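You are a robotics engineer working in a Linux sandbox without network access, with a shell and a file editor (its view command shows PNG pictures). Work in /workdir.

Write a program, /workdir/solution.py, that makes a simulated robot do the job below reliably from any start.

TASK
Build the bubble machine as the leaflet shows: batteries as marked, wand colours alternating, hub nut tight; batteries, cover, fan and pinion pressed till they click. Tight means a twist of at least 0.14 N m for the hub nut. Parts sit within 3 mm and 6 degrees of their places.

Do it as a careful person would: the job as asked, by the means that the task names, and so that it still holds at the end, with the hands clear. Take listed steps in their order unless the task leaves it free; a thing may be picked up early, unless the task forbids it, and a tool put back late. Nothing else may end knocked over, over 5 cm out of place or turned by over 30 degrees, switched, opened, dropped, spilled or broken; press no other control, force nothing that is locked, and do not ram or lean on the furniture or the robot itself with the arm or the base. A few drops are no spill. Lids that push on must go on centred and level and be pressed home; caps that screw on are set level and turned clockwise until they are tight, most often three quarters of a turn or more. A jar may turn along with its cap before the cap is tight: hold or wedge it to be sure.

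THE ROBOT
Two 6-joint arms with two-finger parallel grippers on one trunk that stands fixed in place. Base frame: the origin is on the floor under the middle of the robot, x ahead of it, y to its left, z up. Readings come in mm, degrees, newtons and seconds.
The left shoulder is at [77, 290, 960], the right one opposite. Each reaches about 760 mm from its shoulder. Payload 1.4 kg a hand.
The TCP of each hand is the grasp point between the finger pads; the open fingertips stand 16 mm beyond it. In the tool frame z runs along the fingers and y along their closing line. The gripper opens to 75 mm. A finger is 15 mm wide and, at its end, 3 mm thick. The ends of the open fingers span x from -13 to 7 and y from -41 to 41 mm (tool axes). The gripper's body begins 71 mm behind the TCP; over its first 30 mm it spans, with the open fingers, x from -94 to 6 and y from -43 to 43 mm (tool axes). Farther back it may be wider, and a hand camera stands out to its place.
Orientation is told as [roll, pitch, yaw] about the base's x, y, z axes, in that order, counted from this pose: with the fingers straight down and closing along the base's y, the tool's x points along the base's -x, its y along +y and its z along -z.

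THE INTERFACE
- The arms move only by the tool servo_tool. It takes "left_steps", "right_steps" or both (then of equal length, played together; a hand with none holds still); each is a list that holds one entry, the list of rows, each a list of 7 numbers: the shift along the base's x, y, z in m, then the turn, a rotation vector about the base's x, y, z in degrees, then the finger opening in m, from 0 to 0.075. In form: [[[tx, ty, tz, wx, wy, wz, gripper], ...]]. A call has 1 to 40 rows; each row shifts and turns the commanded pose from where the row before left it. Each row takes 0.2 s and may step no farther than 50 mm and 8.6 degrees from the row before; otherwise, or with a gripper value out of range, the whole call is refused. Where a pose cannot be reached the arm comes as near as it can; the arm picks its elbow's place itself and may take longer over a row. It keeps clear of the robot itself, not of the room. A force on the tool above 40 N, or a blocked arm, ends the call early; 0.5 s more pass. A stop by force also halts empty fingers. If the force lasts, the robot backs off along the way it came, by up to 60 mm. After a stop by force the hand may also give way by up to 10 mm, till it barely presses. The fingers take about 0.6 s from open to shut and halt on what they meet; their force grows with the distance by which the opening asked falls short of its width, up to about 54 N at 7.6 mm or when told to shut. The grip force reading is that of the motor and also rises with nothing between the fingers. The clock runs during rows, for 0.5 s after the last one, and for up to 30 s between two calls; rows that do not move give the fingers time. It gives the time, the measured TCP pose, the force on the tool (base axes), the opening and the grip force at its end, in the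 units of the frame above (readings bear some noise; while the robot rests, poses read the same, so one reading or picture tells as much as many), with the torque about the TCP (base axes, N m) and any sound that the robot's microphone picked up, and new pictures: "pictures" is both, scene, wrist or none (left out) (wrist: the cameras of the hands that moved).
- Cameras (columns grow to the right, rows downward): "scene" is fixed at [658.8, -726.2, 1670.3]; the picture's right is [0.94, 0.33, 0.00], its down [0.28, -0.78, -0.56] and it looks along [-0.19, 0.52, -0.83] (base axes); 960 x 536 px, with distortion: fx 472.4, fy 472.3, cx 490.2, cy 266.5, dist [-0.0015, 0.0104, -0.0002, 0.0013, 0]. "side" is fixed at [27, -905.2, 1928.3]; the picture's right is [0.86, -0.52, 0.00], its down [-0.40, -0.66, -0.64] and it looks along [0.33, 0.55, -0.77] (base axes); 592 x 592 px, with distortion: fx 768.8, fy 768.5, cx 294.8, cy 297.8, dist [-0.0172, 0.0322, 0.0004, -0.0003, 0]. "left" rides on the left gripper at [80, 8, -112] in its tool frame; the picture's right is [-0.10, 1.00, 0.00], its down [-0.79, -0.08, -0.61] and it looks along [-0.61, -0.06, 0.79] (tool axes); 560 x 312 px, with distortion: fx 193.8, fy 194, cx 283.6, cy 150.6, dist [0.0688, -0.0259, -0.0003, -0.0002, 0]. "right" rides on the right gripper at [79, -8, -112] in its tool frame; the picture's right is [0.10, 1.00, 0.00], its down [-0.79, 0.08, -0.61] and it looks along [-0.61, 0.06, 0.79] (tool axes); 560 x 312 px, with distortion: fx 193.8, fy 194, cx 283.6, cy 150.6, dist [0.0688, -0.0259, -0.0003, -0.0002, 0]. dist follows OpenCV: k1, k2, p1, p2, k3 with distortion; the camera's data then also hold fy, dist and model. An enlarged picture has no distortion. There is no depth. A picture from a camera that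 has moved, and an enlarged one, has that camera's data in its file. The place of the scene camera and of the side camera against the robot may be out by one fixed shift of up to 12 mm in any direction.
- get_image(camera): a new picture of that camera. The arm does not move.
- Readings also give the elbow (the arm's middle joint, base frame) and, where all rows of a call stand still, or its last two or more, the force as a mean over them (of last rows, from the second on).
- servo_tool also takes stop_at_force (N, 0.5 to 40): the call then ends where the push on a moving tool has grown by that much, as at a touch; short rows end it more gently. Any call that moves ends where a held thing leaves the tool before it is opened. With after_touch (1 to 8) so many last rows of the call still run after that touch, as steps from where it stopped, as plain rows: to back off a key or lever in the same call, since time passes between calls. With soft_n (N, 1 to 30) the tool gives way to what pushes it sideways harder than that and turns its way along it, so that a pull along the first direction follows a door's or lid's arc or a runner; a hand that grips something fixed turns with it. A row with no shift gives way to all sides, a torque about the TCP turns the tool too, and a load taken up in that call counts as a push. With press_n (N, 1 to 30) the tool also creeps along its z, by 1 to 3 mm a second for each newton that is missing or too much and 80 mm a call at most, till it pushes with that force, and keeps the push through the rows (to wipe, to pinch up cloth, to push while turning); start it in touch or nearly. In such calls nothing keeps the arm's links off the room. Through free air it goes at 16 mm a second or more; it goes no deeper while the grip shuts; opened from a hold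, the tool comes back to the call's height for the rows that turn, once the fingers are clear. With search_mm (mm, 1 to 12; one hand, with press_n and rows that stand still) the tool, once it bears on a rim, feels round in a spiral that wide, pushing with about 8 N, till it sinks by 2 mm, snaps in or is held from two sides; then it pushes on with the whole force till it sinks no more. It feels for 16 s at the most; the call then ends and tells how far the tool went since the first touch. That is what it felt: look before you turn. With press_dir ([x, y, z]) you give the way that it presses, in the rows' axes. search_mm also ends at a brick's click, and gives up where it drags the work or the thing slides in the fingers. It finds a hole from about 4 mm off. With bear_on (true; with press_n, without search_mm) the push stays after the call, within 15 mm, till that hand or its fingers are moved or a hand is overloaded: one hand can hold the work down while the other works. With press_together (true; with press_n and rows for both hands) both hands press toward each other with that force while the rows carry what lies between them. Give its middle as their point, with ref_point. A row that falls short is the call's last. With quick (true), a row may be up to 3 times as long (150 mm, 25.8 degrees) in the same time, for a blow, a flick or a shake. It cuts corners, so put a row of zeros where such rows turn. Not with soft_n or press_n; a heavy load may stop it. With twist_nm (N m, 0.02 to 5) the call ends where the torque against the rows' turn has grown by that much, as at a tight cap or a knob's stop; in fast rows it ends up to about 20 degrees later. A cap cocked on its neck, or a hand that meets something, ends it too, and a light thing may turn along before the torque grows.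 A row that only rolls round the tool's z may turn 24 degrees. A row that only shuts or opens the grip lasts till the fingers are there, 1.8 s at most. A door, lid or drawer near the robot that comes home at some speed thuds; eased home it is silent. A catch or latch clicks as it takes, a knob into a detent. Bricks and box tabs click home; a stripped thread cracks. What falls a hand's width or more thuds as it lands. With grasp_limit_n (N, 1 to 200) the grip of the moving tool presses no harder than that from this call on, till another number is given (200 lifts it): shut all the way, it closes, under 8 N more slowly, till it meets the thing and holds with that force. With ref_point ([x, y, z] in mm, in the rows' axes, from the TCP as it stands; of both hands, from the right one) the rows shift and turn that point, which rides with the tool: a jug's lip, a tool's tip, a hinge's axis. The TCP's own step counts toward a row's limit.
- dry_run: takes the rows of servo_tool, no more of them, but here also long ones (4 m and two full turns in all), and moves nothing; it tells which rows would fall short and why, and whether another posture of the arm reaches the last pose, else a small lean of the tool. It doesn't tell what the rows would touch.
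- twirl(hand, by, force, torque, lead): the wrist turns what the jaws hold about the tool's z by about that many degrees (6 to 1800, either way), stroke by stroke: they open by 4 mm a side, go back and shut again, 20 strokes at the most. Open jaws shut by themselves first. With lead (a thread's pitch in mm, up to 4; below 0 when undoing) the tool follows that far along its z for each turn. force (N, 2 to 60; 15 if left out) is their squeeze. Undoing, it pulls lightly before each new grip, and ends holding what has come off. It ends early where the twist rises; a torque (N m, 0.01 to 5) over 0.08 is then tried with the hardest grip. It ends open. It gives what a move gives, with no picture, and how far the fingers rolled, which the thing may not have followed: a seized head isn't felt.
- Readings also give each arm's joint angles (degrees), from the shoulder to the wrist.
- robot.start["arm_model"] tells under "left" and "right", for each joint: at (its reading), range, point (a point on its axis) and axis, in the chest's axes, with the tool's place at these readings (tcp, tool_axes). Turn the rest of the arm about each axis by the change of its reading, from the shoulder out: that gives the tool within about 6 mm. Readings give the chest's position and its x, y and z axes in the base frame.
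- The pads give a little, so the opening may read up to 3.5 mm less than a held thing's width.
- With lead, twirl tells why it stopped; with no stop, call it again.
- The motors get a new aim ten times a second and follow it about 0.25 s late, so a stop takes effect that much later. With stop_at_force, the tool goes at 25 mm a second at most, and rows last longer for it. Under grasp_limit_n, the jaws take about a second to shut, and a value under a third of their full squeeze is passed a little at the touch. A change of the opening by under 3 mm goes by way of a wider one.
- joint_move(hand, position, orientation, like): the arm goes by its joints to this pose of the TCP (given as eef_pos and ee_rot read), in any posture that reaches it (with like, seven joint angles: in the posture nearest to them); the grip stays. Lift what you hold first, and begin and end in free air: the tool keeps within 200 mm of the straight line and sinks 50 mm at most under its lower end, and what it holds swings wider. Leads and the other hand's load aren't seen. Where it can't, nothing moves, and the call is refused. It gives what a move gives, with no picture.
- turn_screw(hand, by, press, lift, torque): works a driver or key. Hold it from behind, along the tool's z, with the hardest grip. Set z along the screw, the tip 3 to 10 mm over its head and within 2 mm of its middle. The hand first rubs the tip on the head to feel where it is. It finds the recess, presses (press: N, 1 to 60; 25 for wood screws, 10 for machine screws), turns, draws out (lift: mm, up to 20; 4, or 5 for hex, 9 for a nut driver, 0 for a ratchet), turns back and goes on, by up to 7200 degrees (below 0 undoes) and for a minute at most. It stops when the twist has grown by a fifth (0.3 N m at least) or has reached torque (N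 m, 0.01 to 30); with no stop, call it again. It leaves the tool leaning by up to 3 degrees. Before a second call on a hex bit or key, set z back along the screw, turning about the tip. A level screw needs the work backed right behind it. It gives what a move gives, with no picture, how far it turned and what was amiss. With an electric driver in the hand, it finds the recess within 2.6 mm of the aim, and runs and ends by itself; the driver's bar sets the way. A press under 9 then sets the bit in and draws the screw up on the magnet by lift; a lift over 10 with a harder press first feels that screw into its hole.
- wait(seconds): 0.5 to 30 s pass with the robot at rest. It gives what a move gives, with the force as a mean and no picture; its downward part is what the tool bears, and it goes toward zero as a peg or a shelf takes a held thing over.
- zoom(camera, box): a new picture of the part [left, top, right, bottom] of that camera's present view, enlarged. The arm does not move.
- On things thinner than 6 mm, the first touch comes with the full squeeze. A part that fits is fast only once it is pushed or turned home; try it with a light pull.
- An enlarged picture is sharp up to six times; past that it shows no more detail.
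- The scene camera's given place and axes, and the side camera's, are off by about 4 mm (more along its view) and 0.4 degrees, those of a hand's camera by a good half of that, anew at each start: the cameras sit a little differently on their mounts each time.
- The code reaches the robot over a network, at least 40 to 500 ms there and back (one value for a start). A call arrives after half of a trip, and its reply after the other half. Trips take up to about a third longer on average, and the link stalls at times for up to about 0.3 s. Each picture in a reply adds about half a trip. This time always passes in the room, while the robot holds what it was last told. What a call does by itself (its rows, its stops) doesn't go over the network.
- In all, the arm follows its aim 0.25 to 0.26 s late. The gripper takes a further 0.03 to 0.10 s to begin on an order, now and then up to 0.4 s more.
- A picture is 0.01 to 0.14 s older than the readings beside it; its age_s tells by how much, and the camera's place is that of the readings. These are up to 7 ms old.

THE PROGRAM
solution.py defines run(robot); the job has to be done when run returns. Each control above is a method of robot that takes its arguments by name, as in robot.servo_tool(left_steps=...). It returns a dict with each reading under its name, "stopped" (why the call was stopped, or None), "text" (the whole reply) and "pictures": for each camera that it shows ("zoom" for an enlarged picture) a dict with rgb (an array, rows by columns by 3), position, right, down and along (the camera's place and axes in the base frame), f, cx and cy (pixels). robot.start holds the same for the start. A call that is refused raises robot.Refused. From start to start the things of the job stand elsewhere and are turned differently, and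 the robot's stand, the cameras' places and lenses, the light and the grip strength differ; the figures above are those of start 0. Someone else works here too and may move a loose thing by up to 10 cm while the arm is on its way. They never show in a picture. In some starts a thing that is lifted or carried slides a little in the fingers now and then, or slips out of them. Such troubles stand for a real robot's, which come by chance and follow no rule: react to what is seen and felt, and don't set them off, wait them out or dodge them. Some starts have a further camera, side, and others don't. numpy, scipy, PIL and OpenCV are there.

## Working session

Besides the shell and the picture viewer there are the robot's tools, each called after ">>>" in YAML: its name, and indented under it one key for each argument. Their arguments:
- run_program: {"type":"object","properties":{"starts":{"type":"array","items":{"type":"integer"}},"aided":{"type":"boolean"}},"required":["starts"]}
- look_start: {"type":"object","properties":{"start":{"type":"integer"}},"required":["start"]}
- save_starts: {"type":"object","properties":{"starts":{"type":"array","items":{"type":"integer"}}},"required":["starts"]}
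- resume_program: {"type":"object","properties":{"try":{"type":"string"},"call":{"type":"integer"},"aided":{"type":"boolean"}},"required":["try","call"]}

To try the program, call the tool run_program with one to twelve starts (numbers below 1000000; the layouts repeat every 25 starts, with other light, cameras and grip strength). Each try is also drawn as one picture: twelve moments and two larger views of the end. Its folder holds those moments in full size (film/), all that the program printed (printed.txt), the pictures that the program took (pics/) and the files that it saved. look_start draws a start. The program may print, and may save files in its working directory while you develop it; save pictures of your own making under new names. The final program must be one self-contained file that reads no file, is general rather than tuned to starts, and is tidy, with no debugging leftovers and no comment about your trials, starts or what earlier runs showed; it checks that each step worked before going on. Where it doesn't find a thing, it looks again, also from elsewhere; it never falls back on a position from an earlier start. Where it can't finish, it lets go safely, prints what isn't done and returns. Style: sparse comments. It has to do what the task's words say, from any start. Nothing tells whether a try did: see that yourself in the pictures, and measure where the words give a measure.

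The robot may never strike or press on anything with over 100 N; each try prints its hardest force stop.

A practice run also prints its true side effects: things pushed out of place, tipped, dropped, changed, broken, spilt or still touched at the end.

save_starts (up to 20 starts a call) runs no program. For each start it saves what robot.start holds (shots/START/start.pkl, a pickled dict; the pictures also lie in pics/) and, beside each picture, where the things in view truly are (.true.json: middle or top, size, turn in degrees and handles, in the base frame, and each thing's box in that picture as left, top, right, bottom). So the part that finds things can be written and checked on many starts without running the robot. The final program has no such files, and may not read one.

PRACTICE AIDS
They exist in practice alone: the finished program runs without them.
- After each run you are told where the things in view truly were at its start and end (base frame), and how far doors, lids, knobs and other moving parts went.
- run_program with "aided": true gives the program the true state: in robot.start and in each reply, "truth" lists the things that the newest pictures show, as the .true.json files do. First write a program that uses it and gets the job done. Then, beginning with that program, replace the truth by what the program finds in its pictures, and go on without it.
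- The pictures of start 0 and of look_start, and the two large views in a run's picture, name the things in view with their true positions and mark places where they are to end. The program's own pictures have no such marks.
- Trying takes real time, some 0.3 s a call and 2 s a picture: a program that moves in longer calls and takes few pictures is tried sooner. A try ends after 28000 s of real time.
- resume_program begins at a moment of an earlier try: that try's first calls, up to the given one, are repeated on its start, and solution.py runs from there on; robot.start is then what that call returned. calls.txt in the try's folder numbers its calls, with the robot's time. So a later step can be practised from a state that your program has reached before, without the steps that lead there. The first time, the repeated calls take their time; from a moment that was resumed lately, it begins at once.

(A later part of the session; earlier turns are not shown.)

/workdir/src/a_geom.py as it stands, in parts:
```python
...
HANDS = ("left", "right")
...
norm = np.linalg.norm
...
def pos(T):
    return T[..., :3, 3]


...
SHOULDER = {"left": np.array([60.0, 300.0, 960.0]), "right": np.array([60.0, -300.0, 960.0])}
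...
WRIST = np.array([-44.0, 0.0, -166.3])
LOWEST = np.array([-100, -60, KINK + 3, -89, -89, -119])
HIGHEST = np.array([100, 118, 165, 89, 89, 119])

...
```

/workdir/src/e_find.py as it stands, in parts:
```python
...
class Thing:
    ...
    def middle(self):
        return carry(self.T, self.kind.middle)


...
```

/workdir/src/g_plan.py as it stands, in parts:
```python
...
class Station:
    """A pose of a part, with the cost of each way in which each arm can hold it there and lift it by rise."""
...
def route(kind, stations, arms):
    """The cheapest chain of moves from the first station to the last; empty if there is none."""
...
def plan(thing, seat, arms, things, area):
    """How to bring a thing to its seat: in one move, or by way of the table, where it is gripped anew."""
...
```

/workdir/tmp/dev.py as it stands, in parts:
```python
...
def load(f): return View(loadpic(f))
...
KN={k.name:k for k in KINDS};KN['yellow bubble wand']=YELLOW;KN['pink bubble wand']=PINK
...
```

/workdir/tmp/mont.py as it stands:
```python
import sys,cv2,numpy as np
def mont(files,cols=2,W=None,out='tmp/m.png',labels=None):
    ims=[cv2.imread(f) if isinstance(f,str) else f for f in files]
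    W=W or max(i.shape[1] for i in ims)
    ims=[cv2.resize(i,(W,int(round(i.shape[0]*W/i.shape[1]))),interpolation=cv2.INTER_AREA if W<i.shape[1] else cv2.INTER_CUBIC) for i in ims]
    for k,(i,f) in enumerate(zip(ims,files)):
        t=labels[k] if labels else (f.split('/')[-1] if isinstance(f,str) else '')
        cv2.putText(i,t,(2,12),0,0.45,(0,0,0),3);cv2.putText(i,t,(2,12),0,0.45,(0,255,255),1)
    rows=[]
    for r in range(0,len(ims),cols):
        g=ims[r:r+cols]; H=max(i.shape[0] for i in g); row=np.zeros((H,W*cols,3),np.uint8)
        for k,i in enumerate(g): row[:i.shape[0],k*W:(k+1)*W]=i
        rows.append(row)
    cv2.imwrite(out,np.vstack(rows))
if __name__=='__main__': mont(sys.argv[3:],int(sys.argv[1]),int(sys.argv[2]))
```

```bash
cd /workdir && cat src/f_arm.py src/g_plan.py tmp/dev.py exp/base.py
```

```text
# ---------------------------------------------------------------- an arm

class Setback(Exception):
    """A step went wrong and may be tried again."""


class Arm:
    """Drives one arm by its joints, making up for friction, and learns where its tool truly is."""

    STIFFNESS = np.array([1.5, 1.5, 1.5, 0.21, 0.21, 0.21])  # N m per degree
    PLAY = 0.14  # backlash of the first joint, either way

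    def __init__(self, robot, hand):
        self.robot, self.hand = robot, hand
        self.motors = joints(hand, self.read_pose(robot.start))
        self.q, self.aim = self.motors.copy(), self.motors.copy()
        self.trail = np.array([[-0.2, -0.55, -0.8, -0.5, -0.3, -0.25], [0.2, 0.9, 0.4, 0.6, 0.3, 0.25]])
        # Six joint offsets, a shift of the whole arm and the wrist's sag.
        self.flaws = np.zeros(10)
        self.doubt = np.diag(np.array([0.5, 0.5, 0.5, 4, 3, 4, 25, 25, 10, 0.7]) ** 2)
        self.told_mount = inv(forward(hand, self.motors)) @ View(robot.start["pictures"][hand]).T
        self.mount = self.told_mount
        self.opening = 75.0
        self.load = None
        self.note(robot.start)

    def read_pose(self, reply):
        T = shift(*reply[self.hand + "_eef_pos"])
        T[:3, :3] = Rotation.from_euler("xyz", reply[self.hand + "_ee_rot"], degrees=True).as_matrix()
        return T @ DOWN

    def note(self, reply):
        self.note_pose(self.read_pose(reply))
        self.width = reply[self.hand + "_width"]
        self.force = np.array(reply.get(self.hand + "_mean force", reply[self.hand + "_ft_force"]), float)
        self.moment = np.array(reply[self.hand + "_moment"], float)

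    def note_pose(self, T):
        self.motors = joints(self.hand, T)
        self.q = np.r_[np.clip(self.q[0], self.motors[0] - self.PLAY, self.motors[0] + self.PLAY), self.motors[1:]]

    def offsets(self, q, flaws):
        return flaws[:6] + np.multiply.outer(np.sin(np.radians(q[..., 1:4].sum(-1))), (0, 0, 0, flaws[9], 0, 0))

    def pose(self, q=None, flaws=None):
        q, flaws = self.q if q is None else q, self.flaws if flaws is None else flaws
        return shift(*flaws[6:9]) @ forward(self.hand, q + self.offsets(q, flaws))

    def solve(self, T):
        q = joints(self.hand, shift(*-self.flaws[6:9]) @ T)
        return q - self.offsets(q - self.flaws[:6], self.flaws)

    def jacobian(self, q, point):
        T = self.pose(q) @ shift(*point)
        return np.array([gap(T, self.pose(q + 0.01 * e) @ shift(*point)) for e in np.eye(6)]).T / 0.01

    def learn(self, T, covariance):
        """Corrects the flaws by a measured pose of the tool."""
        now = self.pose()
        slopes = np.array([gap(now, self.pose(flaws=self.flaws + 0.01 * e)) for e in np.eye(10)]).T / 0.01
        noise = covariance + np.diag([1.2, 1.2, 1.2, 0.25, 0.25, 0.2]) ** 2
        gain = self.doubt @ slopes.T @ inv(slopes @ self.doubt @ slopes.T + noise)
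        self.flaws = self.flaws + gain @ gap(now, T)
        self.doubt = self.doubt - gain @ slopes @ self.doubt

    def within_reach(self, T):
        """The pose itself or, where the arm cannot take it, one nearer and steeper at the same height."""
        for _ in range(60):
            q = self.solve(T)
            swing = rz(q[0])[:3, :3]
            if q[2] < LOWEST[2] + 3:
                T = moved(T, np.r_[-4 * swing[:, 0], 0, 0, 0])
            elif q[3] > HIGHEST[3] - 1.5:
                T = moved(T, np.r_[0, 0, 0, 1.5 * swing[:, 1]])
            else:
                break
        return T

    def drive(self, aims, rest=0, **options):
        """Plays these joint aims, then rest rows; returns what the robot said."""
        rows, said = [], ""
        for aim in aims:
            aim = np.clip(aim, LOWEST, HIGHEST)
            step = gap(forward(self.hand, self.aim), forward(self.hand, aim))
            n = int(max(norm(step[:3]) / 48, norm(step[3:]) / 8.3)) + 1
            rows += [step / n] * n
            self.aim = aim
        rows = [[*map(float, row[:3] / 1000), *map(float, row[3:]), float(self.opening) / 1000]
                for row in rows + [np.zeros(6)] * rest]
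        for first in range(0, len(rows), 40):
            reply = self.robot.servo_tool(**{self.hand + "_steps": [rows[first:first + 40]]}, **options)
            self.note(reply)
            said += reply["text"]
            if reply["stopped"]:
                self.aim = self.motors.copy()
                raise Setback(reply["stopped"])
        return said

    def follow(self, path, push=None, rest=0):
        """Moves through joint angles, each led by its friction; push adds torques at the end."""
        aims, way, before = [], np.zeros(6), self.q
        for k, q in enumerate(path):
            way = np.clip(way + (q - before) / 0.04, -1, 1)
            lead = self.trail.mean(0) + way * ((self.trail[1] - self.trail[0]) / 2 + self.PLAY * np.eye(6)[0])
            aims.append(q + lead + (0 if push is None else push / self.STIFFNESS * (k + 1) / len(path)))
            before = q
        said = self.drive(aims, rest)
        if push is None and norm(self.force) < 2.5:
            for j in np.flatnonzero(abs(way) == 1):
                self.trail[int(way[j] > 0), j] += 0.6 * (self.aim[j] - self.motors[j] - self.trail[int(way[j] > 0), j])
        return said

    def line(self, start, end, pace):
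        step = gap(start, end)
        n = int(max(norm(step[:3]) / pace, norm(step[3:]) / 5)) + 1
        return [self.solve(self.within_reach(moved(start, step * (k + 1) / n))) for k in range(n)]

    def go(self, T, point=PAD, pace=12.0, force=None, rest=1):
        """Moves straight. The wrist sticks over small angles, so there the big joints alone place the point."""
        path = np.array(self.line(self.pose(), T, pace))
        wanted = carry(self.pose(path[-1]), point)
        goal = np.where(abs(path[-1] - self.q) < (0, 0, 0, 0.45, 0.45, 0.45), self.q, path[-1])
        slopes = self.jacobian(goal, point)[:3]
        goal[:3] += np.linalg.solve(slopes[:, :3], wanted - carry(self.pose(goal), point))
        path += np.outer(np.arange(1, len(path) + 1) / len(path), goal - path[-1])
        return self.follow(path, None if force is None else np.degrees(slopes.T @ force) / 1000, rest)

    def grip(self, opening, **options):
        self.opening = float(np.clip(opening, 0, 75))
        self.drive([], 2, **options)

    def look(self, points=None, border=6.0):
        """A picture from the hand's camera, enlarged round these points if any."""
        if points is None:
            picture = self.robot.get_image(camera=self.hand)["pictures"][self.hand]
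        else:
            wide = View(self.robot.start["pictures"][self.hand])
            wide.T = self.pose() @ self.mount
            picture = self.robot.zoom(camera=self.hand, box=wide.box(points, border))["pictures"]["zoom"]
        view = View(picture)
        self.note_pose(view.T @ inv(self.told_mount))
        view.T, view.doubt = self.mount, 2.5
        levels = (16.5, 2, -11.6, -18, -36, -52, -71)
        for side, pair in itertools.product((-1, 1), zip(levels, levels[1:])):
            view.cover([(x, side * (self.width / 2 + y), z) for z in pair
                        for x in (finger_section(z)[0], 7) for y in (0.7, finger_section(z)[1] + 0.5)])
        view.cover(list(itertools.product((-94, 7), (-62, 62), (-68, -110))))
        view.T = self.pose() @ self.mount
        return view

    def find_fingers(self):
        """Measures where the camera sits on the hand, from the open fingers' outline."""
        views = [self.look(carry(self.pose(), [(0, side * 42, 16), (0, side * 42, -25)])) for side in (-1, 1)]
        views.insert(0, self.look())
        for view in views:
            view.T, view.blind[:] = self.told_mount, 0
        fit = Fit(views, [(FINGERS, np.eye(4))], self.told_mount, [2, 2, 3, 0.2, 0.2, 0.2])
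        fit.search(14, [np.array([0, 0, z, 0, 0, 0]) for z in range(-9, 10, 3)])
        if fit.score > 0.4:
            self.mount = inv(fit.change()) @ self.told_mount
        return fit.score > 0.4


# ---------------------------------------------------------------- planning grasps

def clearance(points, things):
    """Each point's distance from the table and from these things."""
    room = points[:, 2] - TABLE
    for thing in things:
        near = norm(points - thing.middle, axis=1) < thing.kind.radius + 25
        if near.any():
            room[near] = np.minimum(room[near], thing.kind.shape.distance(carry(inv(thing.T), points[near])))
    return room


class Station:
    """A pose of a part, with the cost of each way in which each arm can hold it there and lift it by rise."""

    def __init__(self, kind, T, arms, things, rise=15.0, seat=False):
        self.kind, self.T, self.things, self.seat = kind, T, things, seat
        self.tools = T @ kind.turns[:, None] @ np.array([grip.tool for grip in kind.grips])
        steep = (self.tools[..., 2, 2] < -0.45) & (abs(self.tools[..., 2, 1]) < 0.36)
        tools = self.tools[steep]
        lean = np.degrees(np.arcsin(-tools[:, 2, 0]))
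        self.costs = {}
        self.checked = np.zeros(steep.shape, bool)
        for arm in arms:
            q = arm.solve(tools)
            spare = np.minimum(slack(q), slack(arm.solve(shift(z=rise) @ tools)))
            cost = ((lean - 10) / 22) ** 2 + (q[:, 5] / 80) ** 2 + 25 * tools[:, 2, 1] ** 2 + 10 / np.maximum(spare, 1)
            self.costs[arm] = np.full(steep.shape, np.inf)
            self.costs[arm][steep] = np.where(spare > 2.5, cost, np.inf)

    def check(self, arm, index):
        """Makes sure that the cheapest turn of a grip leaves the hand clear; tells whether that was known."""
        known = True
        while True:
            turn = self.costs[arm][:, index].argmin()
            if self.checked[turn, index] or np.isinf(self.costs[arm][turn, index]):
                return known
            grip = self.kind.grips[index]
            points = carry(self.tools[turn, index], hand_points(grip.width + (3.5 if self.seat else 2 * grip.room)))
            margins = (clearance(points, self.things) / HAND_MARGIN).min()
            for costs in self.costs.values():
                costs[turn, index] += np.inf if margins < 0.7 else 3 * max(1.8 - margins, 0) ** 2
            self.checked[turn, index], known = True, False

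    def tool(self, arm, index):
        return self.tools[self.costs[arm][:, index].argmin(), index]


Move = collections.namedtuple("Move", "arm grip take give station cost")


def route(kind, stations, arms):
    """The cheapest chain of moves from the first station to the last; empty if there is none."""
    own = np.array([grip.cost for grip in kind.grips]) + 5
    while True:
        best = np.array([[station.costs[arm].min(0) for arm in arms] for station in stations])
        total, came = np.r_[0.0, np.full(len(stations) - 1, np.inf)], {}
        for _ in range(4):
            leaving = total[:, None, None] + best
            arriving = (leaving.min(0) + own + best).reshape(len(stations), -1)
            for b in np.flatnonzero(arriving.min(1) < total):
                side, index = divmod(arriving[b].argmin(), len(own))
                total[b], came[b] = arriving[b].min(), (leaving[:, side, index].argmin(), arms[side], index)
        moves, known, b = [], True, len(stations) - 1
        while b in came:
            a, arm, index = came[b]
            known &= stations[a].check(arm, index) & stations[b].check(arm, index)
            moves.insert(0, Move(arm, kind.grips[index], stations[a].tool(arm, index), stations[b].tool(arm, index),
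                                 stations[b], total[b]))
            b = a
        if known:
            return moves


def free_places(area, things, radius):
    """Roomy places on the table: some that both arms reach and some near each."""
    low, high = area.min(0), area.max(0)
    grid = np.array([(x, y, TABLE + 8) for x in np.arange(low[0], high[0], 12) for y in np.arange(low[1], high[1], 12)
                     if cv2.pointPolygonTest(area, (float(x), float(y)), False) >= 0])
    room = np.min([thing.kind.shape.distance(carry(inv(thing.T), grid)) for thing in things], 0) - radius
    reach = [norm((grid - SHOULDER[hand])[:, :2], axis=1) for hand in HANDS]
    places = []
    for distance in (np.maximum(*reach), np.maximum(*reach), *reach):
        merit = np.minimum(room, 35) - abs(distance - 430) / 5 - 1e3 * (room < 8)
        for place in places:
            merit -= 1e3 * (norm(grid[:, :2] - place, axis=1) < 50)
        if merit.max() > -500:
            places.append(grid[merit.argmax(), :2])
    return places


def plan(thing, seat, arms, things, area):
    """How to bring a thing to its seat: in one move, or by way of the table, where it is gripped anew."""
    kind = thing.kind
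    ends = [Station(kind, thing.T, arms, things), Station(kind, seat, arms, things, kind.entry + 14, True)]
    moves = route(kind, ends, arms)
    if moves and moves[-1].cost < 13:
        return moves
    stops = [Station(kind, shift(*place, TABLE) @ rz(yaw) @ shift(*-carry(rest, kind.middle)[:2]) @ rest, arms, things)
             for place in free_places(area, things, kind.radius) for rest in kind.rests
             if rest is kind.rests[0] or rest[2, :3] @ thing.T[2, :3] > 0.9 for yaw in kind.yaws(rest, 30)]
    return route(kind, [ends[0], *stops, ends[1]], arms)
import glob,json,pickle,sys,time,os
sys.path.insert(0,'/workdir/tmp')
for _f in sorted(glob.glob('/workdir/src/[a-y]_*.py')): exec(compile(open(_f).read(),_f,'exec'))
from mont import mont
np.set_printoptions(precision=2,suppress=True,linewidth=170)
def loadpic(f):
    f=f[:-4] if f.endswith('.png') else f
    c=json.load(open(f+'.json')); c['rgb']=cv2.imread(f+'.png')[:,:,::-1]; return c
def load(f): return View(loadpic(f))
def draw(view,bodies,blockers=(),k=2,crop=None,col=(0,0,255)):
    im=cv2.resize(view.rgb[:,:,::-1],None,fx=k,fy=k,interpolation=cv2.INTER_CUBIC)
    b=cv2.resize(view.blind,None,fx=k,fy=k,interpolation=cv2.INTER_NEAREST)
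    cv2.drawContours(im,cv2.findContours(b,cv2.RETR_LIST,cv2.CHAIN_APPROX_NONE)[0],-1,(255,128,0),1)
    if not bodies: return im
    p,t=outline(view,bodies,blockers); u=(view.project(p)+.5)*k-.5
    for x,y in u: cv2.circle(im,(int(x*16),int(y*16)),12,col,-1,cv2.LINE_AA,4)
    if crop and len(u):
        c=(u.min(0)+u.max(0))/2; r=int((u.max(0)-u.min(0)).max()/2*crop)+4
        im=cv2.getRectSubPix(im,(2*r,2*r),(float(c[0]),float(c[1])))
    return im
def shapefit(make,par,obs,fixed=(),its=(1.5,1.0,0.7,0.5,0.4,0.35,0.35),psig=3.0):
    """obs: list of dict(views,T,frame,sigma)"""
    names=[n for n in par if n not in fixed]; p0=dict(par)
    fits=[Fit(o['views'],[(make(par),o['T'])],o.get('frame',o['T']),o['sigma']) for o in obs]
    for f,o in zip(fits,obs): f.d=o.get('d',np.zeros(6)).copy()
    for w in its:
        S=make(par); Sp=[make({**par,n:par[n]+1e-4}) for n in names]
        H=np.eye(len(names))/psig**2; g=-np.array([par[n]-p0[n] for n in names])/psig**2
        for f,o in zip(fits,obs):
            f.bodies=[(S,o['T'])]; f.refine((w,)); T=f.placed()[0][1]; rows=[]
            for v in f.views:
                eye=carry(inv(T),pos(v.T)); p,t=S.edges(eye); P=carry(T,p)
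                keep=v.shows(v.project(P))&~S.hides(p,eye)
                if keep.sum()<5: continue
                P=P[keep];px,nr=trace(v,P,t[keep]@T[:3,:3].T); sc=v.scale(P); band=np.hypot(w*sc,.7)
                off,cl=nearest_edges(v.tensor(),px,nr,band); wt=cl*np.exp(-.5*(off/band)**2)/(6*(.09+(.15*sc)**2))
                J=[]
                for s2 in Sp:
                    p2=s2.edges(eye)[0]
                    J.append(((v.project(carry(T,p2[keep]))-px)*nr).sum(1)/1e-4 if len(p2)==len(p) else np.zeros(len(px)))
                rows.append(np.c_[f._slopes(v,P,px,nr),np.array(J).T,off,wt])
            if not rows: continue
            rows=np.vstack(rows);A=rows[:,:-2];N=A.T@(A*rows[:,-1:]);b=A.T@(rows[:,-2]*rows[:,-1]);N[:6,:6]+=f.prior;b[:6]-=f.prior@f.d
            X=N[6:,:6]@inv(N[:6,:6]);H+=N[6:,6:]-X@N[:6,6:];g+=b[6:]-X@b[:6]
        dp=np.linalg.solve(H,g)
        for n,x in zip(names,dp): par[n]+=x
    S=make(par)
    for f,o in zip(fits,obs): f.bodies=[(S,o['T'])]; f.refine((.5,.35))
    print(' '.join(f'{n}={par[n]:.2f}({s:.2f})' for n,s in zip(names,np.sqrt(np.diag(inv(H))))),'scores',np.array([f.score for f in fits]))
    return fits
if os.path.exists('/workdir/tmp/m.png'): os.remove('/workdir/tmp/m.png')
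def piclist(run): return [f for f in sorted(glob.glob(run+'/pics/*.png'),key=lambda f:int(os.path.basename(f).split('_')[0])) if '/000_' not in f]
def readpose(st,h):
    T=shift(*st[h+'_eef_pos']);T[:3,:3]=Rotation.from_euler('xyz',st[h+'_ee_rot'],degrees=True).as_matrix();return T@DOWN
def plot(series,size=(300,200),title=''):
    im=np.full((size[1],size[0],3),255,np.uint8);A=np.vstack(series);lo,hi=A.min(0),A.max(0)+1e-9
    for s,c in zip(series,[(0,0,0),(0,0,255),(255,0,0),(0,150,0),(200,0,200),(0,160,200),(150,150,0)]*3):
        u=((np.array(s)-lo)/(hi-lo)*[size[0]-10,-(size[1]-24)]+[5,size[1]-5]).astype(np.int32);cv2.polylines(im,[u],False,c,1,cv2.LINE_AA)
        for x in u: cv2.circle(im,tuple(int(k) for k in x),1,c,-1)
    cv2.putText(im,f'{title} x{lo[0]:.1f}..{hi[0]:.1f} y{lo[1]:.2f}..{hi[1]:.2f}',(2,12),0,.4,(0,0,0));return im
def truthpose(t):
    T=shift(*t['centre'][:2],t['foot_top_z'][0])@rz(t['yaw'])
    if t['name']=='battery': return T@shift(z=7)@ry(90)
    if 'bubble' in t['name']: return T@shift(-25)
    return T
def truth(n): return [(t['name'],truthpose(t)) for t in json.load(open(glob.glob(f'/workdir/shots/{n}/pics/*scene.true.json')[0]))['things']]
KN={k.name:k for k in KINDS};KN['yellow bubble wand']=YELLOW;KN['pink bubble wand']=PINK
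SHAPES={n:k.shape for n,k in KN.items()}
import numpy as np, cv2, json, pickle, time
from scipy.spatial.transform import Rotation as Rot
R0=np.diag([-1.,1,-1])
def rpy2R(e): return Rot.from_euler('xyz',e,degrees=True).as_matrix()@R0
def R2rpy(R): return Rot.from_matrix(R@R0).as_euler('xyz',degrees=True)
class Bot:
    def __init__(s,robot):
        s.r=robot; s.st=dict(robot.start); s.log=[]; s.n=0
        s.cmd={h:s.pose(h) for h in ('left','right')}; s.g={'left':75.,'right':75.}
    def pose(s,h): return np.array(s.st[h+'_eef_pos'],float),rpy2R(s.st[h+'_ee_rot'])
    def call(s,name,tag='',**k):
        t=time.time()
        r=getattr(s.r,name)(**k); s.n+=1
        s.st.update({a:b for a,b in r.items() if a!='pictures'})
        e={a:b for a,b in r.items() if a!='pictures'}
        e['pictures']={c:{a:b for a,b in p.items() if a!='rgb'} for c,p in (r.get('pictures') or {}).items()}
        s.log.append(dict(n=s.n,name=name,tag=tag,args=k,reply=e,cmd={h:(v[0].copy(),v[1].copy()) for h,v in s.cmd.items()},st={a:b for a,b in s.st.items() if a not in('pictures','text','truth')},wall=time.time()-t))
        return r
    def save(s): pickle.dump(s.log,open('log.pkl','wb'))
    def go(s,h,p=None,R=None,g=None,step=30,still=1,tag='',**k):
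        p0,Ra=s.cmd[h]; p=p0 if p is None else np.array(p,float); R=Ra if R is None else R
        if g is not None: s.g[h]=g
        w=Rot.from_matrix(R@Ra.T).as_rotvec(degrees=True)
        n=max(1,int(np.ceil(np.linalg.norm(p-p0)/step)),int(np.ceil(np.linalg.norm(w)/7)))
        rows=[[*((p-p0)/n/1000),*(w/n),s.g[h]/1000]]*n+[[0,0,0,0,0,0,s.g[h]/1000]]*still
        s.cmd[h]=(p,R)
        for i in range(0,len(rows),40):
            r=s.call('servo_tool',tag=tag,**{h+'_steps':[[list(map(float,x)) for x in rows[i:i+40]]]},**k)
        return r
    def show(s,h,tag=''):
        p,R=s.pose(h); c,Rc=s.cmd[h]
        print(s.n,tag,'t',s.st['t'],'cmd',np.round(c,1),'err',np.round(p-c,1),np.round(Rot.from_matrix(R@Rc.T).as_rotvec(degrees=True),1),'F',s.st[h+'_ft_force'],'M',s.st[h+'_moment'],'w',s.st[h+'_width'],s.st[h+'_grip_force'],s.st['stopped'])
def proj(c,P):
    R=np.array([c['right'],c['down'],c['along']]); X=(np.atleast_2d(P)-c['position'])@R.T
    K=np.array([[c['f'],0,c['cx']],[0,c.get('fy',c['f']),c['cy']],[0,0,1.]])
    return cv2.projectPoints(X.astype(float),np.zeros(3),np.zeros(3),K,np.array(c.get('dist',np.zeros(5)),float))[0][:,0]
def backp(c,uv,z):
    R=np.array([c['right'],c['down'],c['along']])
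    K=np.array([[c['f'],0,c['cx']],[0,c.get('fy',c['f']),c['cy']],[0,0,1.]])
    n=cv2.undistortPoints(np.array(uv,float).reshape(-1,1,2),K,np.array(c.get('dist',np.zeros(5)),float))[:,0]
    d=np.c_[n,np.ones(len(n))]@R; o=np.array(c['position'])
    return o+d*((z-o[2])/d[:,2])[:,None]
def rx(a): a=np.radians(a);c,s=np.cos(a),np.sin(a);return np.array([[1,0,0],[0,c,-s],[0,s,c]])
def ry(a): a=np.radians(a);c,s=np.cos(a),np.sin(a);return np.array([[c,0,s],[0,1,0],[-s,0,c]])
def rz(a): a=np.radians(a);c,s=np.cos(a),np.sin(a);return np.array([[c,-s,0],[s,c,0],[0,0,1]])
SH={'left':np.array([60,300,960.]),'right':np.array([60,-300,960.])}
def canon(h,q):
    s=1 if h=='right' else -1
    return np.array([s*q[0],q[1],q[3],q[4],-s*(q[5]-90),-s*q[6]])
def fk(h,q):
    A=rz(q[0]);ph=q[1]+q[2]+q[3]-180
    W=SH[h]+A@(np.array([20,0,0])+ry(q[1])@[0,0,264]+ry(q[1]+q[2]-90)@[245,0,60]+ry(ph)@[0,0,-74])
    R=A@ry(ph)@rx(q[4])@rz(q[5])@R0
    return W+R@[44,0,166.3],R
def ik(h,p,R):
    W=p-R@[44,0,166.3]-SH[h];t1=np.degrees(np.arctan2(W[1],W[0]));M=rz(-t1)@R@R0
    t5=-np.degrees(np.arcsin(M[1,2]));ph=np.degrees(np.arctan2(M[0,2],M[2,2]));t6=np.degrees(np.arctan2(M[1,0],M[1,1]))
    J=rz(-t1)@W+ry(ph)@[0,0,74]-[20,0,0];d=np.hypot(J[0],J[2]);L=np.hypot(245,60)
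    if d>264+L: return None
    e=np.degrees(np.arccos((d*d-264**2-L*L)/(2*264*L)))
    q2=np.degrees(np.arctan2(J[0],J[2])-np.arccos((d*d+264**2-L*L)/(2*264*d)));q3=e+np.degrees(np.arctan2(60,245))
    q=np.array([t1,q2,q3,ph+180-q2-q3,t5,t6])
    return q if abs(q[3])<87 and abs(q[4])<86 and abs(q[5])<116 and q[2]<172 and q[2]>22 else None
def ori(yaw,lean,roll=0): return rz(yaw)@ry(-lean)@rx(roll)@R0
```

View /workdir/tmp/leaf.png

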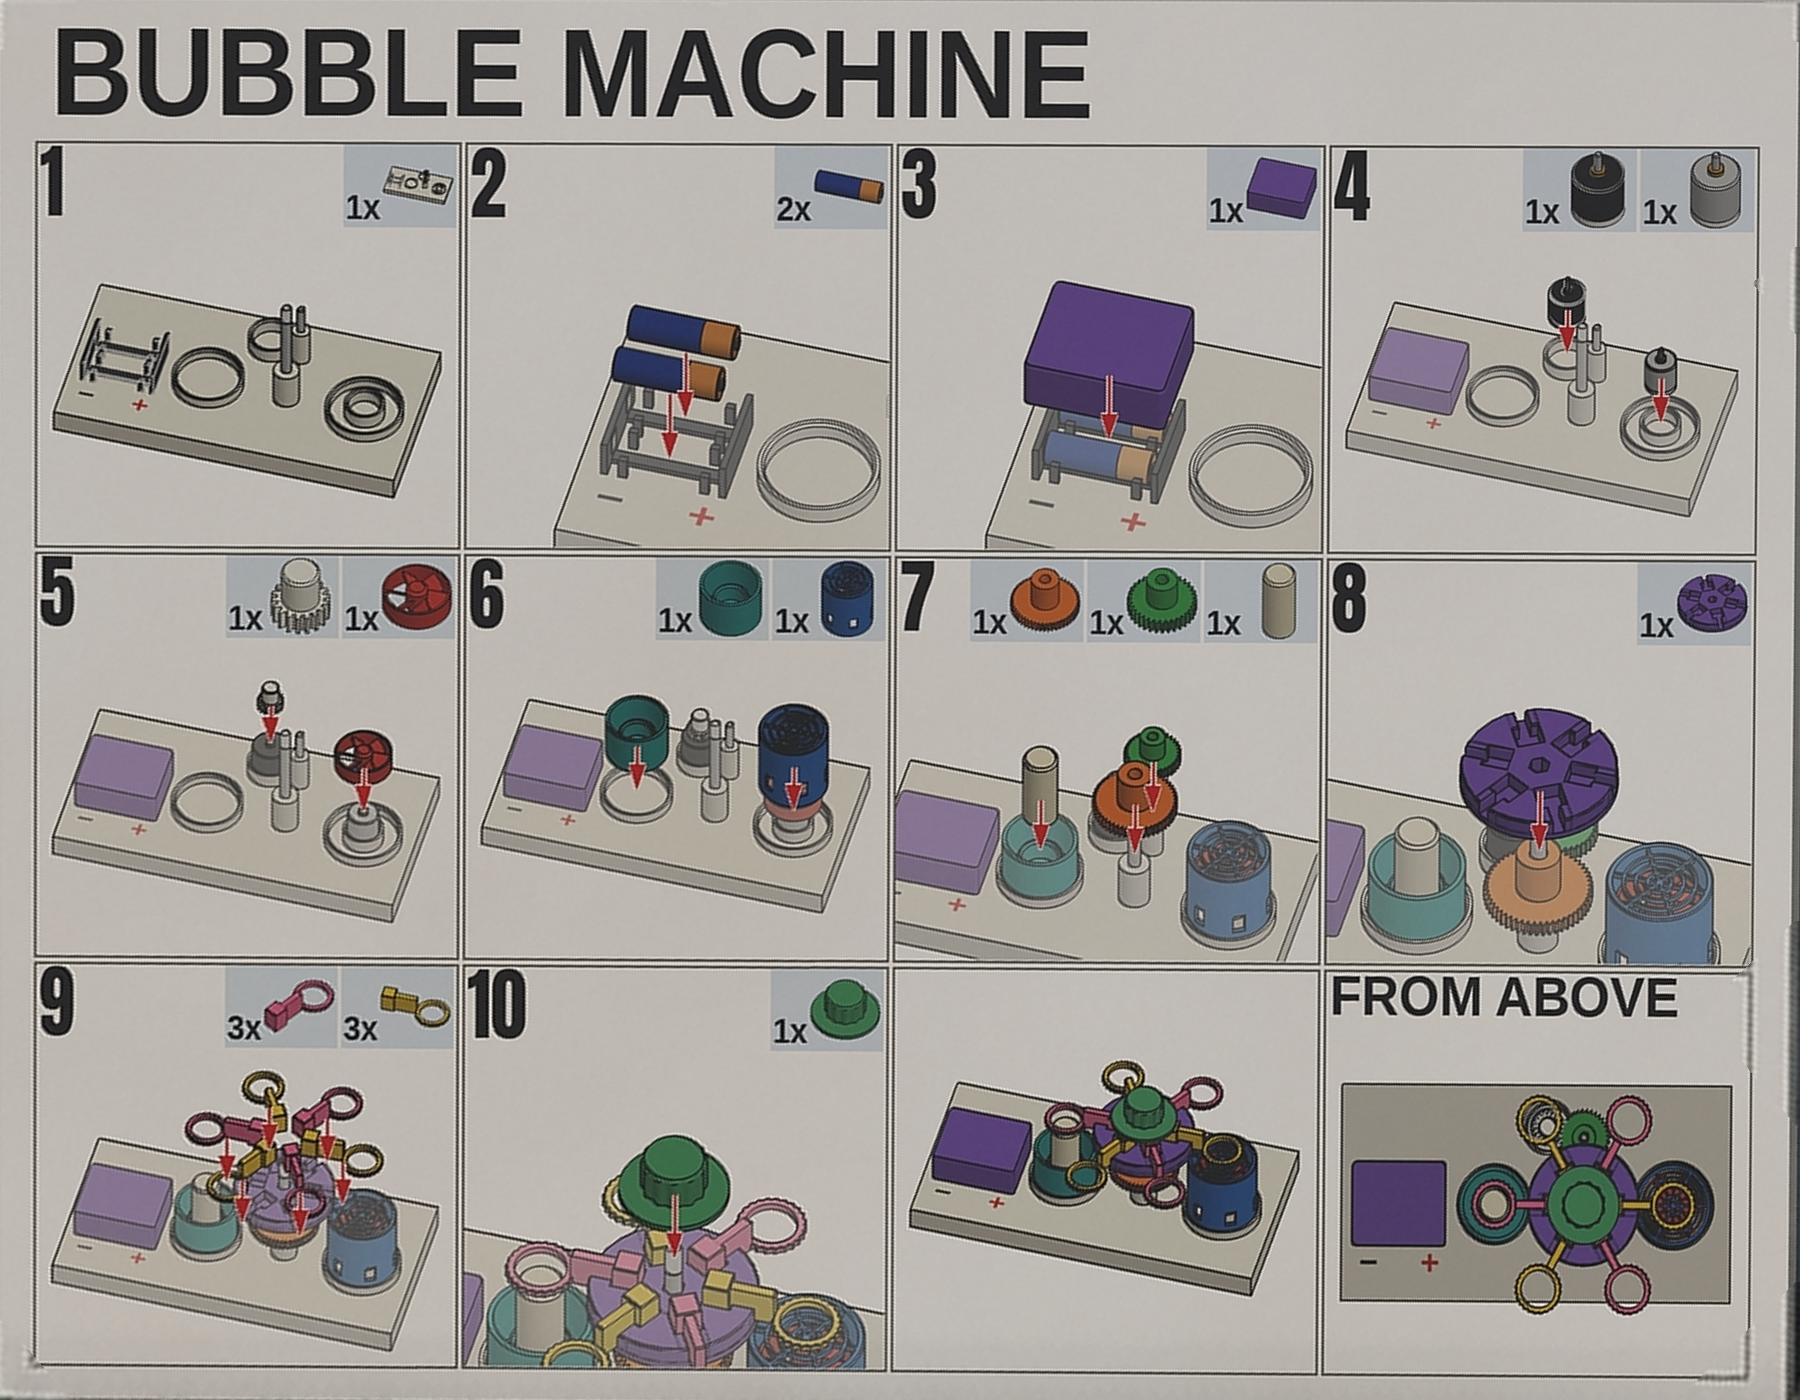

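View /workdir/start0/pics/000_scene.png

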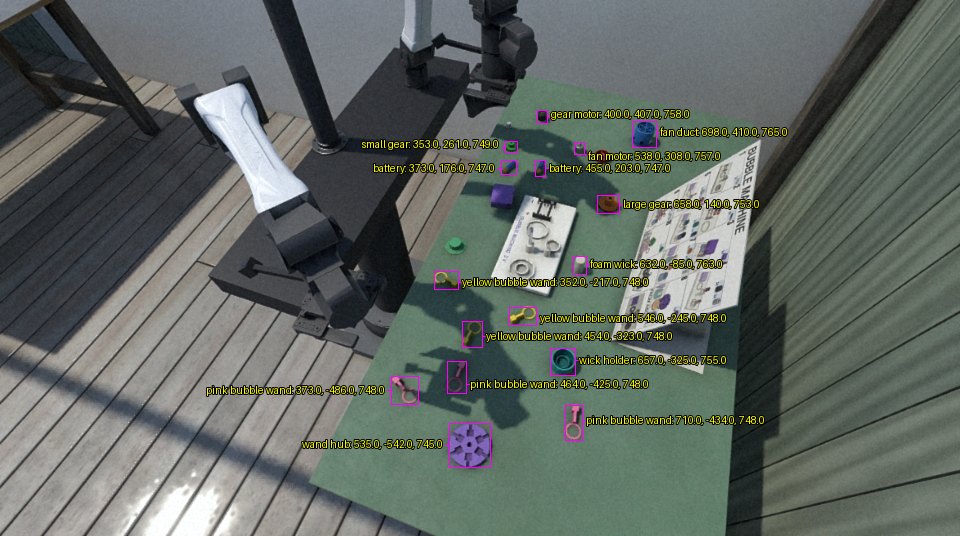

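```bash
cd /workdir && sed -i 's/LOWEST = np.array(\[-100, -60, KINK + 3, -89, -89, -119\])/LOWEST = np.array([-100, -60, KINK + 3, -87, -87, -117])/; s/HIGHEST = np.array(\[100, 118, 165, 89, 89, 119\])/HIGHEST = np.array([100, 116, 165, 87, 87, 117])/' src/a_geom.py && cat tmp/lay.py && cat > tmp/p1.py <<'E'
from dev import *
lay=pickle.load(open('/workdir/tmp/lay.pkl','rb'))
class R: pass
for n in map(int,sys.argv[1:]):
    r=R(); r.start=pickle.load(open(f'/workdir/shots/{n}/start.pkl','rb'))
    arms=[Arm(r,h) for h in HANDS]
    B,items=lay[n]
    base=Thing(BASE,B); loose=[Thing(KN[k],T) for k,T in items]
    area=cv2.convexHull(np.float32([t.middle[:2] for t in loose]))[:,0]
    done=[base]; out=[]; t0=time.time()
    for kind,seat in STEPS:
        c=[t for t in loose if t.kind is kind]
        if c:
            t=c[0]; loose.remove(t)
            m=plan(t,B@seat,arms,done+loose,area)
            d=min(norm((t.middle-SHOULDER[h])[:2]) for h in HANDS)
            if not m:
                a=Station(kind,t.T,arms,done+loose); b=Station(kind,B@seat,arms,done+loose,kind.entry+14,True)
                out.append(f'{kind.name}:NONE(d{d:.0f},take{bool(route(kind,[a,a],arms))},give{bool(route(kind,[b,b],arms))})')
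            elif len(m)>1 or m[-1].cost>13: out.append(f"{kind.name}:{''.join(x.arm.hand[0] for x in m)}{m[-1].cost:.0f}")
        done.append(Thing(kind,B@seat))
    print(n,pos(B)[:2],f'{time.time()-t0:.0f}s',' '.join(out))
E
cd tmp && time python p1.py 0 1 2 3 4 5 6 7 8 9 10 11 12 13 14 15 16 17 18 19
```

```text
exec(open('tmp/dev.py').read())
LAY={}
for n in range(20):
    st=pickle.load(open(f'shots/{n}/start.pkl','rb'));tr=[Thing(KN[k],T) for k,T in truth(n)];Bs=[];ex=[];V=[]
    for cam in ('scene','side'):
        v=View(st['pictures'][cam]);F=Fit([v],[t.body for t in tr],v.T,[8,8,10,.4,.4,.4]).search(12,widths=(4,3,2,1.5));v.T=inv(F.change())@v.T;V.append(v)
    xs=np.array([pos(t.T) for t in tr]);best=None
    for dx in (-50,0,50):
      for v in V:
        B=shift(xs[:,0].min()+170+dx,-120,758);F=Fit([v]+[u for u in V if u is not v],[(BASE.shape,B)],B,[100,100,0,0,0,0]).search(60,widths=(3,2,1.5))
        if best is None or F.score>best.score: best=F
    base=Thing(BASE,best.placed()[0][1])
    for v in V: ex+=spot(v,[COVER,FAN,PINION,NUT],tr+[base])
    ex=[max([t for t in ex if t.kind is k],key=lambda t:t.score,default=None) for k in (COVER,FAN,PINION,NUT)]
    print(n,pos(base.T)[:2].round(),'%.2f'%best.score,[(t.kind.name,*pos(t.T)[:2].round().tolist(),round(float(t.score),2)) for t in ex if t])
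    LAY[n]=(base.T,[(t.kind.name,t.T) for t in tr+ex if t])
pickle.dump(LAY,open('tmp/lay.pkl','wb'))
0 [509.91 -79.05] 4s battery:NONE(d407,takeFalse,giveTrue) battery:NONE(d337,takeFalse,giveTrue) yellow wand:rr15 pink wand:r15
1 [459.97 -81.18] 6s battery:NONE(d363,takeFalse,giveTrue) battery:NONE(d333,takeFalse,giveTrue)
2 [509.87 -80.38] 6s battery:NONE(d434,takeFalse,giveTrue) battery:NONE(d347,takeFalse,giveTrue) yellow wand:rr15 yellow wand:NONE(d706,takeFalse,giveTrue)
3 [459.41 -80.46] 6s battery:NONE(d366,takeFalse,giveTrue) battery:NONE(d299,takeFalse,giveTrue) pink wand:rl13
4 [ 459.5  -230.76] 4s battery:NONE(d347,takeFalse,giveTrue) battery:NONE(d377,takeFalse,giveTrue) fan duct:lr11 yellow wand:rr14
5 [ 509.87 -179.46] 6s battery:NONE(d476,takeFalse,giveTrue) battery:NONE(d403,takeFalse,giveTrue) fan:lr11 wand hub:NONE(d745,takeFalse,giveTrue) yellow wand:rr16
6 [610.28 -78.94] 5s battery:NONE(d448,takeFalse,giveTrue) battery:NONE(d549,takeFalse,giveTrue) gear motor:l19 fan motor:lr12 pinion:l15 fan:lr12 small gear:lr15 yellow wand:lr16 pink wand:rr18 pink wand:rr19 yellow wand:r14 hub nut:NONE(d719,takeFalse,giveTrue)
7 [510.11 -78.79] 5s battery:NONE(d430,takeFalse,giveTrue) battery:NONE(d314,takeFalse,giveTrue) hub nut:r16
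8 [509.55 -80.51] 5s battery:NONE(d466,takeFalse,giveTrue) battery:NONE(d388,takeFalse,giveTrue) fan motor:NONE(d697,takeFalse,giveTrue)
9 [ 459.83 -130.3 ] 5s battery:NONE(d300,takeFalse,giveTrue) battery:NONE(d367,takeFalse,giveTrue) wand hub:NONE(d691,takeFalse,giveTrue) yellow wand:rl24
10 [ 459.88 -179.92] 3s battery:NONE(d317,takeFalse,giveTrue) battery:NONE(d412,takeFalse,giveTrue) fan duct:lr11
11 [ 458.61 -130.72] 4s battery:NONE(d348,takeFalse,giveTrue) battery:NONE(d465,takeFalse,giveTrue)
12 [510.18 -79.16] 5s battery:NONE(d351,takeFalse,giveTrue) battery:NONE(d386,takeFalse,giveTrue) fan duct:r14 yellow wand:NONE(d691,takeFalse,giveTrue)
13 [509.62 -80.56] 5s battery:NONE(d305,takeFalse,giveTrue) battery:NONE(d401,takeFalse,giveTrue) yellow wand:NONE(d645,takeFalse,giveTrue)
14 [ 459.45 -130.66] 4s battery:NONE(d295,takeFalse,giveTrue) battery:NONE(d444,takeFalse,giveTrue)
15 [509.25 -79.68] 5s battery:NONE(d311,takeFalse,giveTrue) battery:NONE(d349,takeFalse,giveTrue) yellow wand:NONE(d644,takeFalse,giveTrue)
16 [ 460.88 -179.15] 5s battery:NONE(d356,takeFalse,giveTrue) battery:NONE(d334,takeFalse,giveTrue) fan:NONE(d705,takeFalse,giveTrue) pink wand:rr14 yellow wand:rr19
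17 [510.48 -79.61] 5s battery:NONE(d383,takeFalse,giveTrue) battery:NONE(d349,takeFalse,giveTrue) pink wand:rr14 yellow wand:NONE(d708,takeFalse,giveTrue) yellow wand:NONE(d671,takeFalse,giveTrue)
18 [ 509.54 -130.19] 6s battery:NONE(d436,takeFalse,giveTrue) battery:NONE(d365,takeFalse,giveTrue) wand hub:NONE(d730,takeFalse,giveTrue)
19 [ 509.92 -180.28] 4s battery:NONE(d363,takeFalse,giveTrue) battery:NONE(d412,takeFalse,giveTrue) cover:NONE(d728,takeFalse,giveTrue) fan motor:lr11 fan duct:lr11
real	1m38.022s
user	1m37.912s
sys	0m0.185s
```

```bash
cd /workdir && ls runs runs/008* | head -40; ls runs/008*/pics | head; cat tmp/cal4.py; python - <<'E'
import pickle,glob,json
f=glob.glob('/workdir/runs/008*/log.pkl')[0]
L=pickle.load(open(f,'rb'))
print(L[3]['reply']['text']); print(L[3]['reply'].keys())
for e in L:
    if e['name']=='zoom': print(e['reply']['text'], e['reply'].keys()); break
print([t for t in json.load(open(glob.glob('/workdir/shots/0/pics/*scene.true.json')[0]))['things'] if t['name']=='battery'])
E
head -5 $(ls -d runs/008*|head -1)/calls.txt | cut -c1-200; cat tmp/s2.py
```

```text
runs:
002_start0
003_start0
004_start12
004_start18
005_start18
006_start0
006_start18
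007_start0
007_start12
007_start18
007_start25
007_start37
007_start43
008_start18

runs/008_start18:
calls.txt
film
film.png
log.pkl
pics
printed.txt
solution.py
000_left.json
000_left.png
000_right.json
000_right.png
000_scene.json
000_scene.png
000_side.json
000_side.png
002_right.json
002_right.png
exec(open('tmp/cal1.py').read().split('out={}')[0])
exec('def frames'+open('tmp/cal2.py').read().split('def frames')[1].split('for (run')[0])
from scipy.optimize import least_squares
out=pickle.load(open('tmp/cal.pkl','rb'))
for run,B in (('runs/006_start0',(531,-56)),('runs/006_start18',(511,-133))):
    L=[e for e in pickle.load(open(run+'/log.pkl','rb')) if e['reply']['pictures']];PL=piclist(run);k={'left':0,'right':0}
    for e,f in zip(L,PL):
        if e['name']=='zoom':continue
        h=list(e['reply']['pictures'])[0];x=out[run,h][k[h]];k[h]+=1;x['f']=f;x['w']=e['st'][h+'_width'];x['B']=B;x['q']=joints(h,x['T']);x['tau']=torque(h,x['q'])
def model(h,x,p):
    q=x['q'];T=forward(h,q+p[:6]+p[16:22]*x['tau']);T2=forward(h,q+p[:6]+p[16:22]*x['tau']+np.r_[0,0,0,p[22:25]]);T[:3,:3]=T2[:3,:3]
    C=T@inv(forward(h,q))@x['cam']@motion(p[6:12]);return shift(*p[12:15])@shift(520,-100)@rz(p[15])@shift(-520,100)@C
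def dvec(x,C):
    M=inv(x['frame'])@x['cam']@inv(C)@x['frame'];return np.r_[pos(M),Rotation.from_matrix(M[:3,:3]).as_rotvec(degrees=True)]
def solve(h,l,mode):
    sig=np.r_[[4 if mode!=2 else .4]*6,4,4,4,.3,.3,.3,8,8,3,.3,[1e-4,.2,.2,.3,.3,1e-4],[1e-4 if mode<1 else 4]*3]
    def res(p): return np.array([np.linalg.cholesky(x['info']).T@(dvec(x,model(h,x,p))-dvec(x,x['camt'])) for x in l])
    s=least_squares(lambda p:np.r_[res(p*sig).ravel()/3,p],np.zeros(25),loss='soft_l1');p=s.x*sig
    return p,s.cost
for (run,h),l in out.items():
    l=l[:23]
    for it in range(2):
        p,c=solve(h,[x for x in l if x['score']>.35],1)
        for x in l:
            v=load(x['f']);fingers(v,x['T'],x['w']);d=dvec(x,model(h,x,p))
            F=Fit([v],[(BASE,shift(*x['B'],754))],x['frame'],[30,30,30,10,10,10]);F.d=d;F.refine((3,2,1.3,.8,.5,.35))
            if F.score>x['score']-.03: x.update(score=F.score,info=F.information,camt=inv(F.change())@v.T,Tt=inv(F.change())@x['T'])
    for mode in (0,1,2):
        p,c=solve(h,[x for x in l if x['score']>.3],mode)
        r=np.array([gap(model(h,x,p)@inv(x['camt'])@shift(*x['B'],760),shift(*x['B'],760)) for x in l if x['score']>.3])
        print(run[-7:],h,mode,len(r),'cost %.0f'%c,'med',np.median(abs(r),0),'\n   off',p[:6],'mount',p[6:12],'base',p[12:16],'c',p[17:21],'wr',p[22:])
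pickle.dump(out,open('tmp/cal4.pkl','wb'))
t: 8.3
left_eef_pos: [315.1, 107.2, 962.6]
left_ee_rot: [-0.6, -0.1, -0.3]
left_ft_force: [0.3, -0.2, 0.7]
left_mean force: [-0.02, 0.18, -0.19]
left_moment: [-0.05, -0.03, 0.01]
left_width: 75.1
left_grip_force: 0.0
left_joint angles: [32.6, 18.2, 0.0, 87.4, 74.1, 89.5, 32.3]
left_elbow: [145.9, 244.8, 1211.1]
right_eef_pos: [472.4, -149.3, 776.6]
right_ee_rot: [0.4, -20.4, 19.9]
right_ft_force: [1.5, -0.7, 0.1]
right_mean force: [0.07, -0.04, 0.85]
right_moment: [0.0, 0.02, 0.01]
right_width: 0.0
right_grip_force: 38.6
right_joint angles: [19.9, 40.1, 0.0, 98.7, 20.8, 89.6, 0.1]
right_elbow: [238.9, -235.0, 1162.0]
right joints allow a turn about the tool's z of: [120.0, -120.0]
chest position: [-0.0, 0.1, 960.0]
chest axes: [[1.0, 0.0, 0.0], [0.0, 1.0, 0.0], [0.0, 0.0, 1.0]]
dict_keys(['stopped', 'text', 't', 'left_eef_pos', 'left_ee_rot', 'left_ft_force', 'left_mean force', 'left_moment', 'left_width', 'left_grip_force', 'left_joint angles', 'left_elbow', 'right_eef_pos', 'right_ee_rot', 'right_ft_force', 'right_mean force', 'right_moment', 'right_width', 'right_grip_force', 'right_joint angles', 'right_elbow', "right joints allow a turn about the tool's z of", 'chest position', 'chest axes', 'pictures'])
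[{'name': 'battery', 'centre': [455.0, 203.0, 747.0], 'size': [50.0, 14.0, 14.0], 'yaw': -90.0, 'tilt': 27, 'foot_top_z': [737.0, 757.0], 'box': [535, 160, 545, 176]}, {'name': 'battery', 'centre': [373.0, 176.0, 747.0], 'size': [50.0, 14.0, 14.0], 'yaw': -111.0, 'tilt': 27, 'foot_top_z': [737.0, 757.0], 'box': [501, 160, 516, 174]}]
1 3.6 s servo_tool
2 5.3 s servo_tool
3 6.8 s servo_tool
4 8.3 s servo_tool
5 9.7 s servo_tool
exec(open('tmp/dev.py').read())
ims=[]
v=load(piclist('runs/004_start12')[1]);ims+=[v.rgb[:,:,::-1],cv2.cvtColor((colour_shares(v.rgb)['plain']*255).astype(np.uint8),8)]
for n in range(20):
    st=pickle.load(open(f'shots/{n}/start.pkl','rb'));r=[]
    for cam in ('scene','side'):
        v=View(st['pictures'][cam]);B=spot(v,[PLATE]);r.append([(*np.round(pos(b.T)).astype(int).tolist(),round(float(yaw_of(b.T)),1),round(float(b.score),2)) for b in B])
        if not B and cam=='scene' and len(ims)<8: ims+=[v.rgb[:,:,::-1],cv2.cvtColor((colour_shares(v.rgb)['plain']*255).astype(np.uint8),8)]
    print(n,r)
mont(ims,4,480)
```

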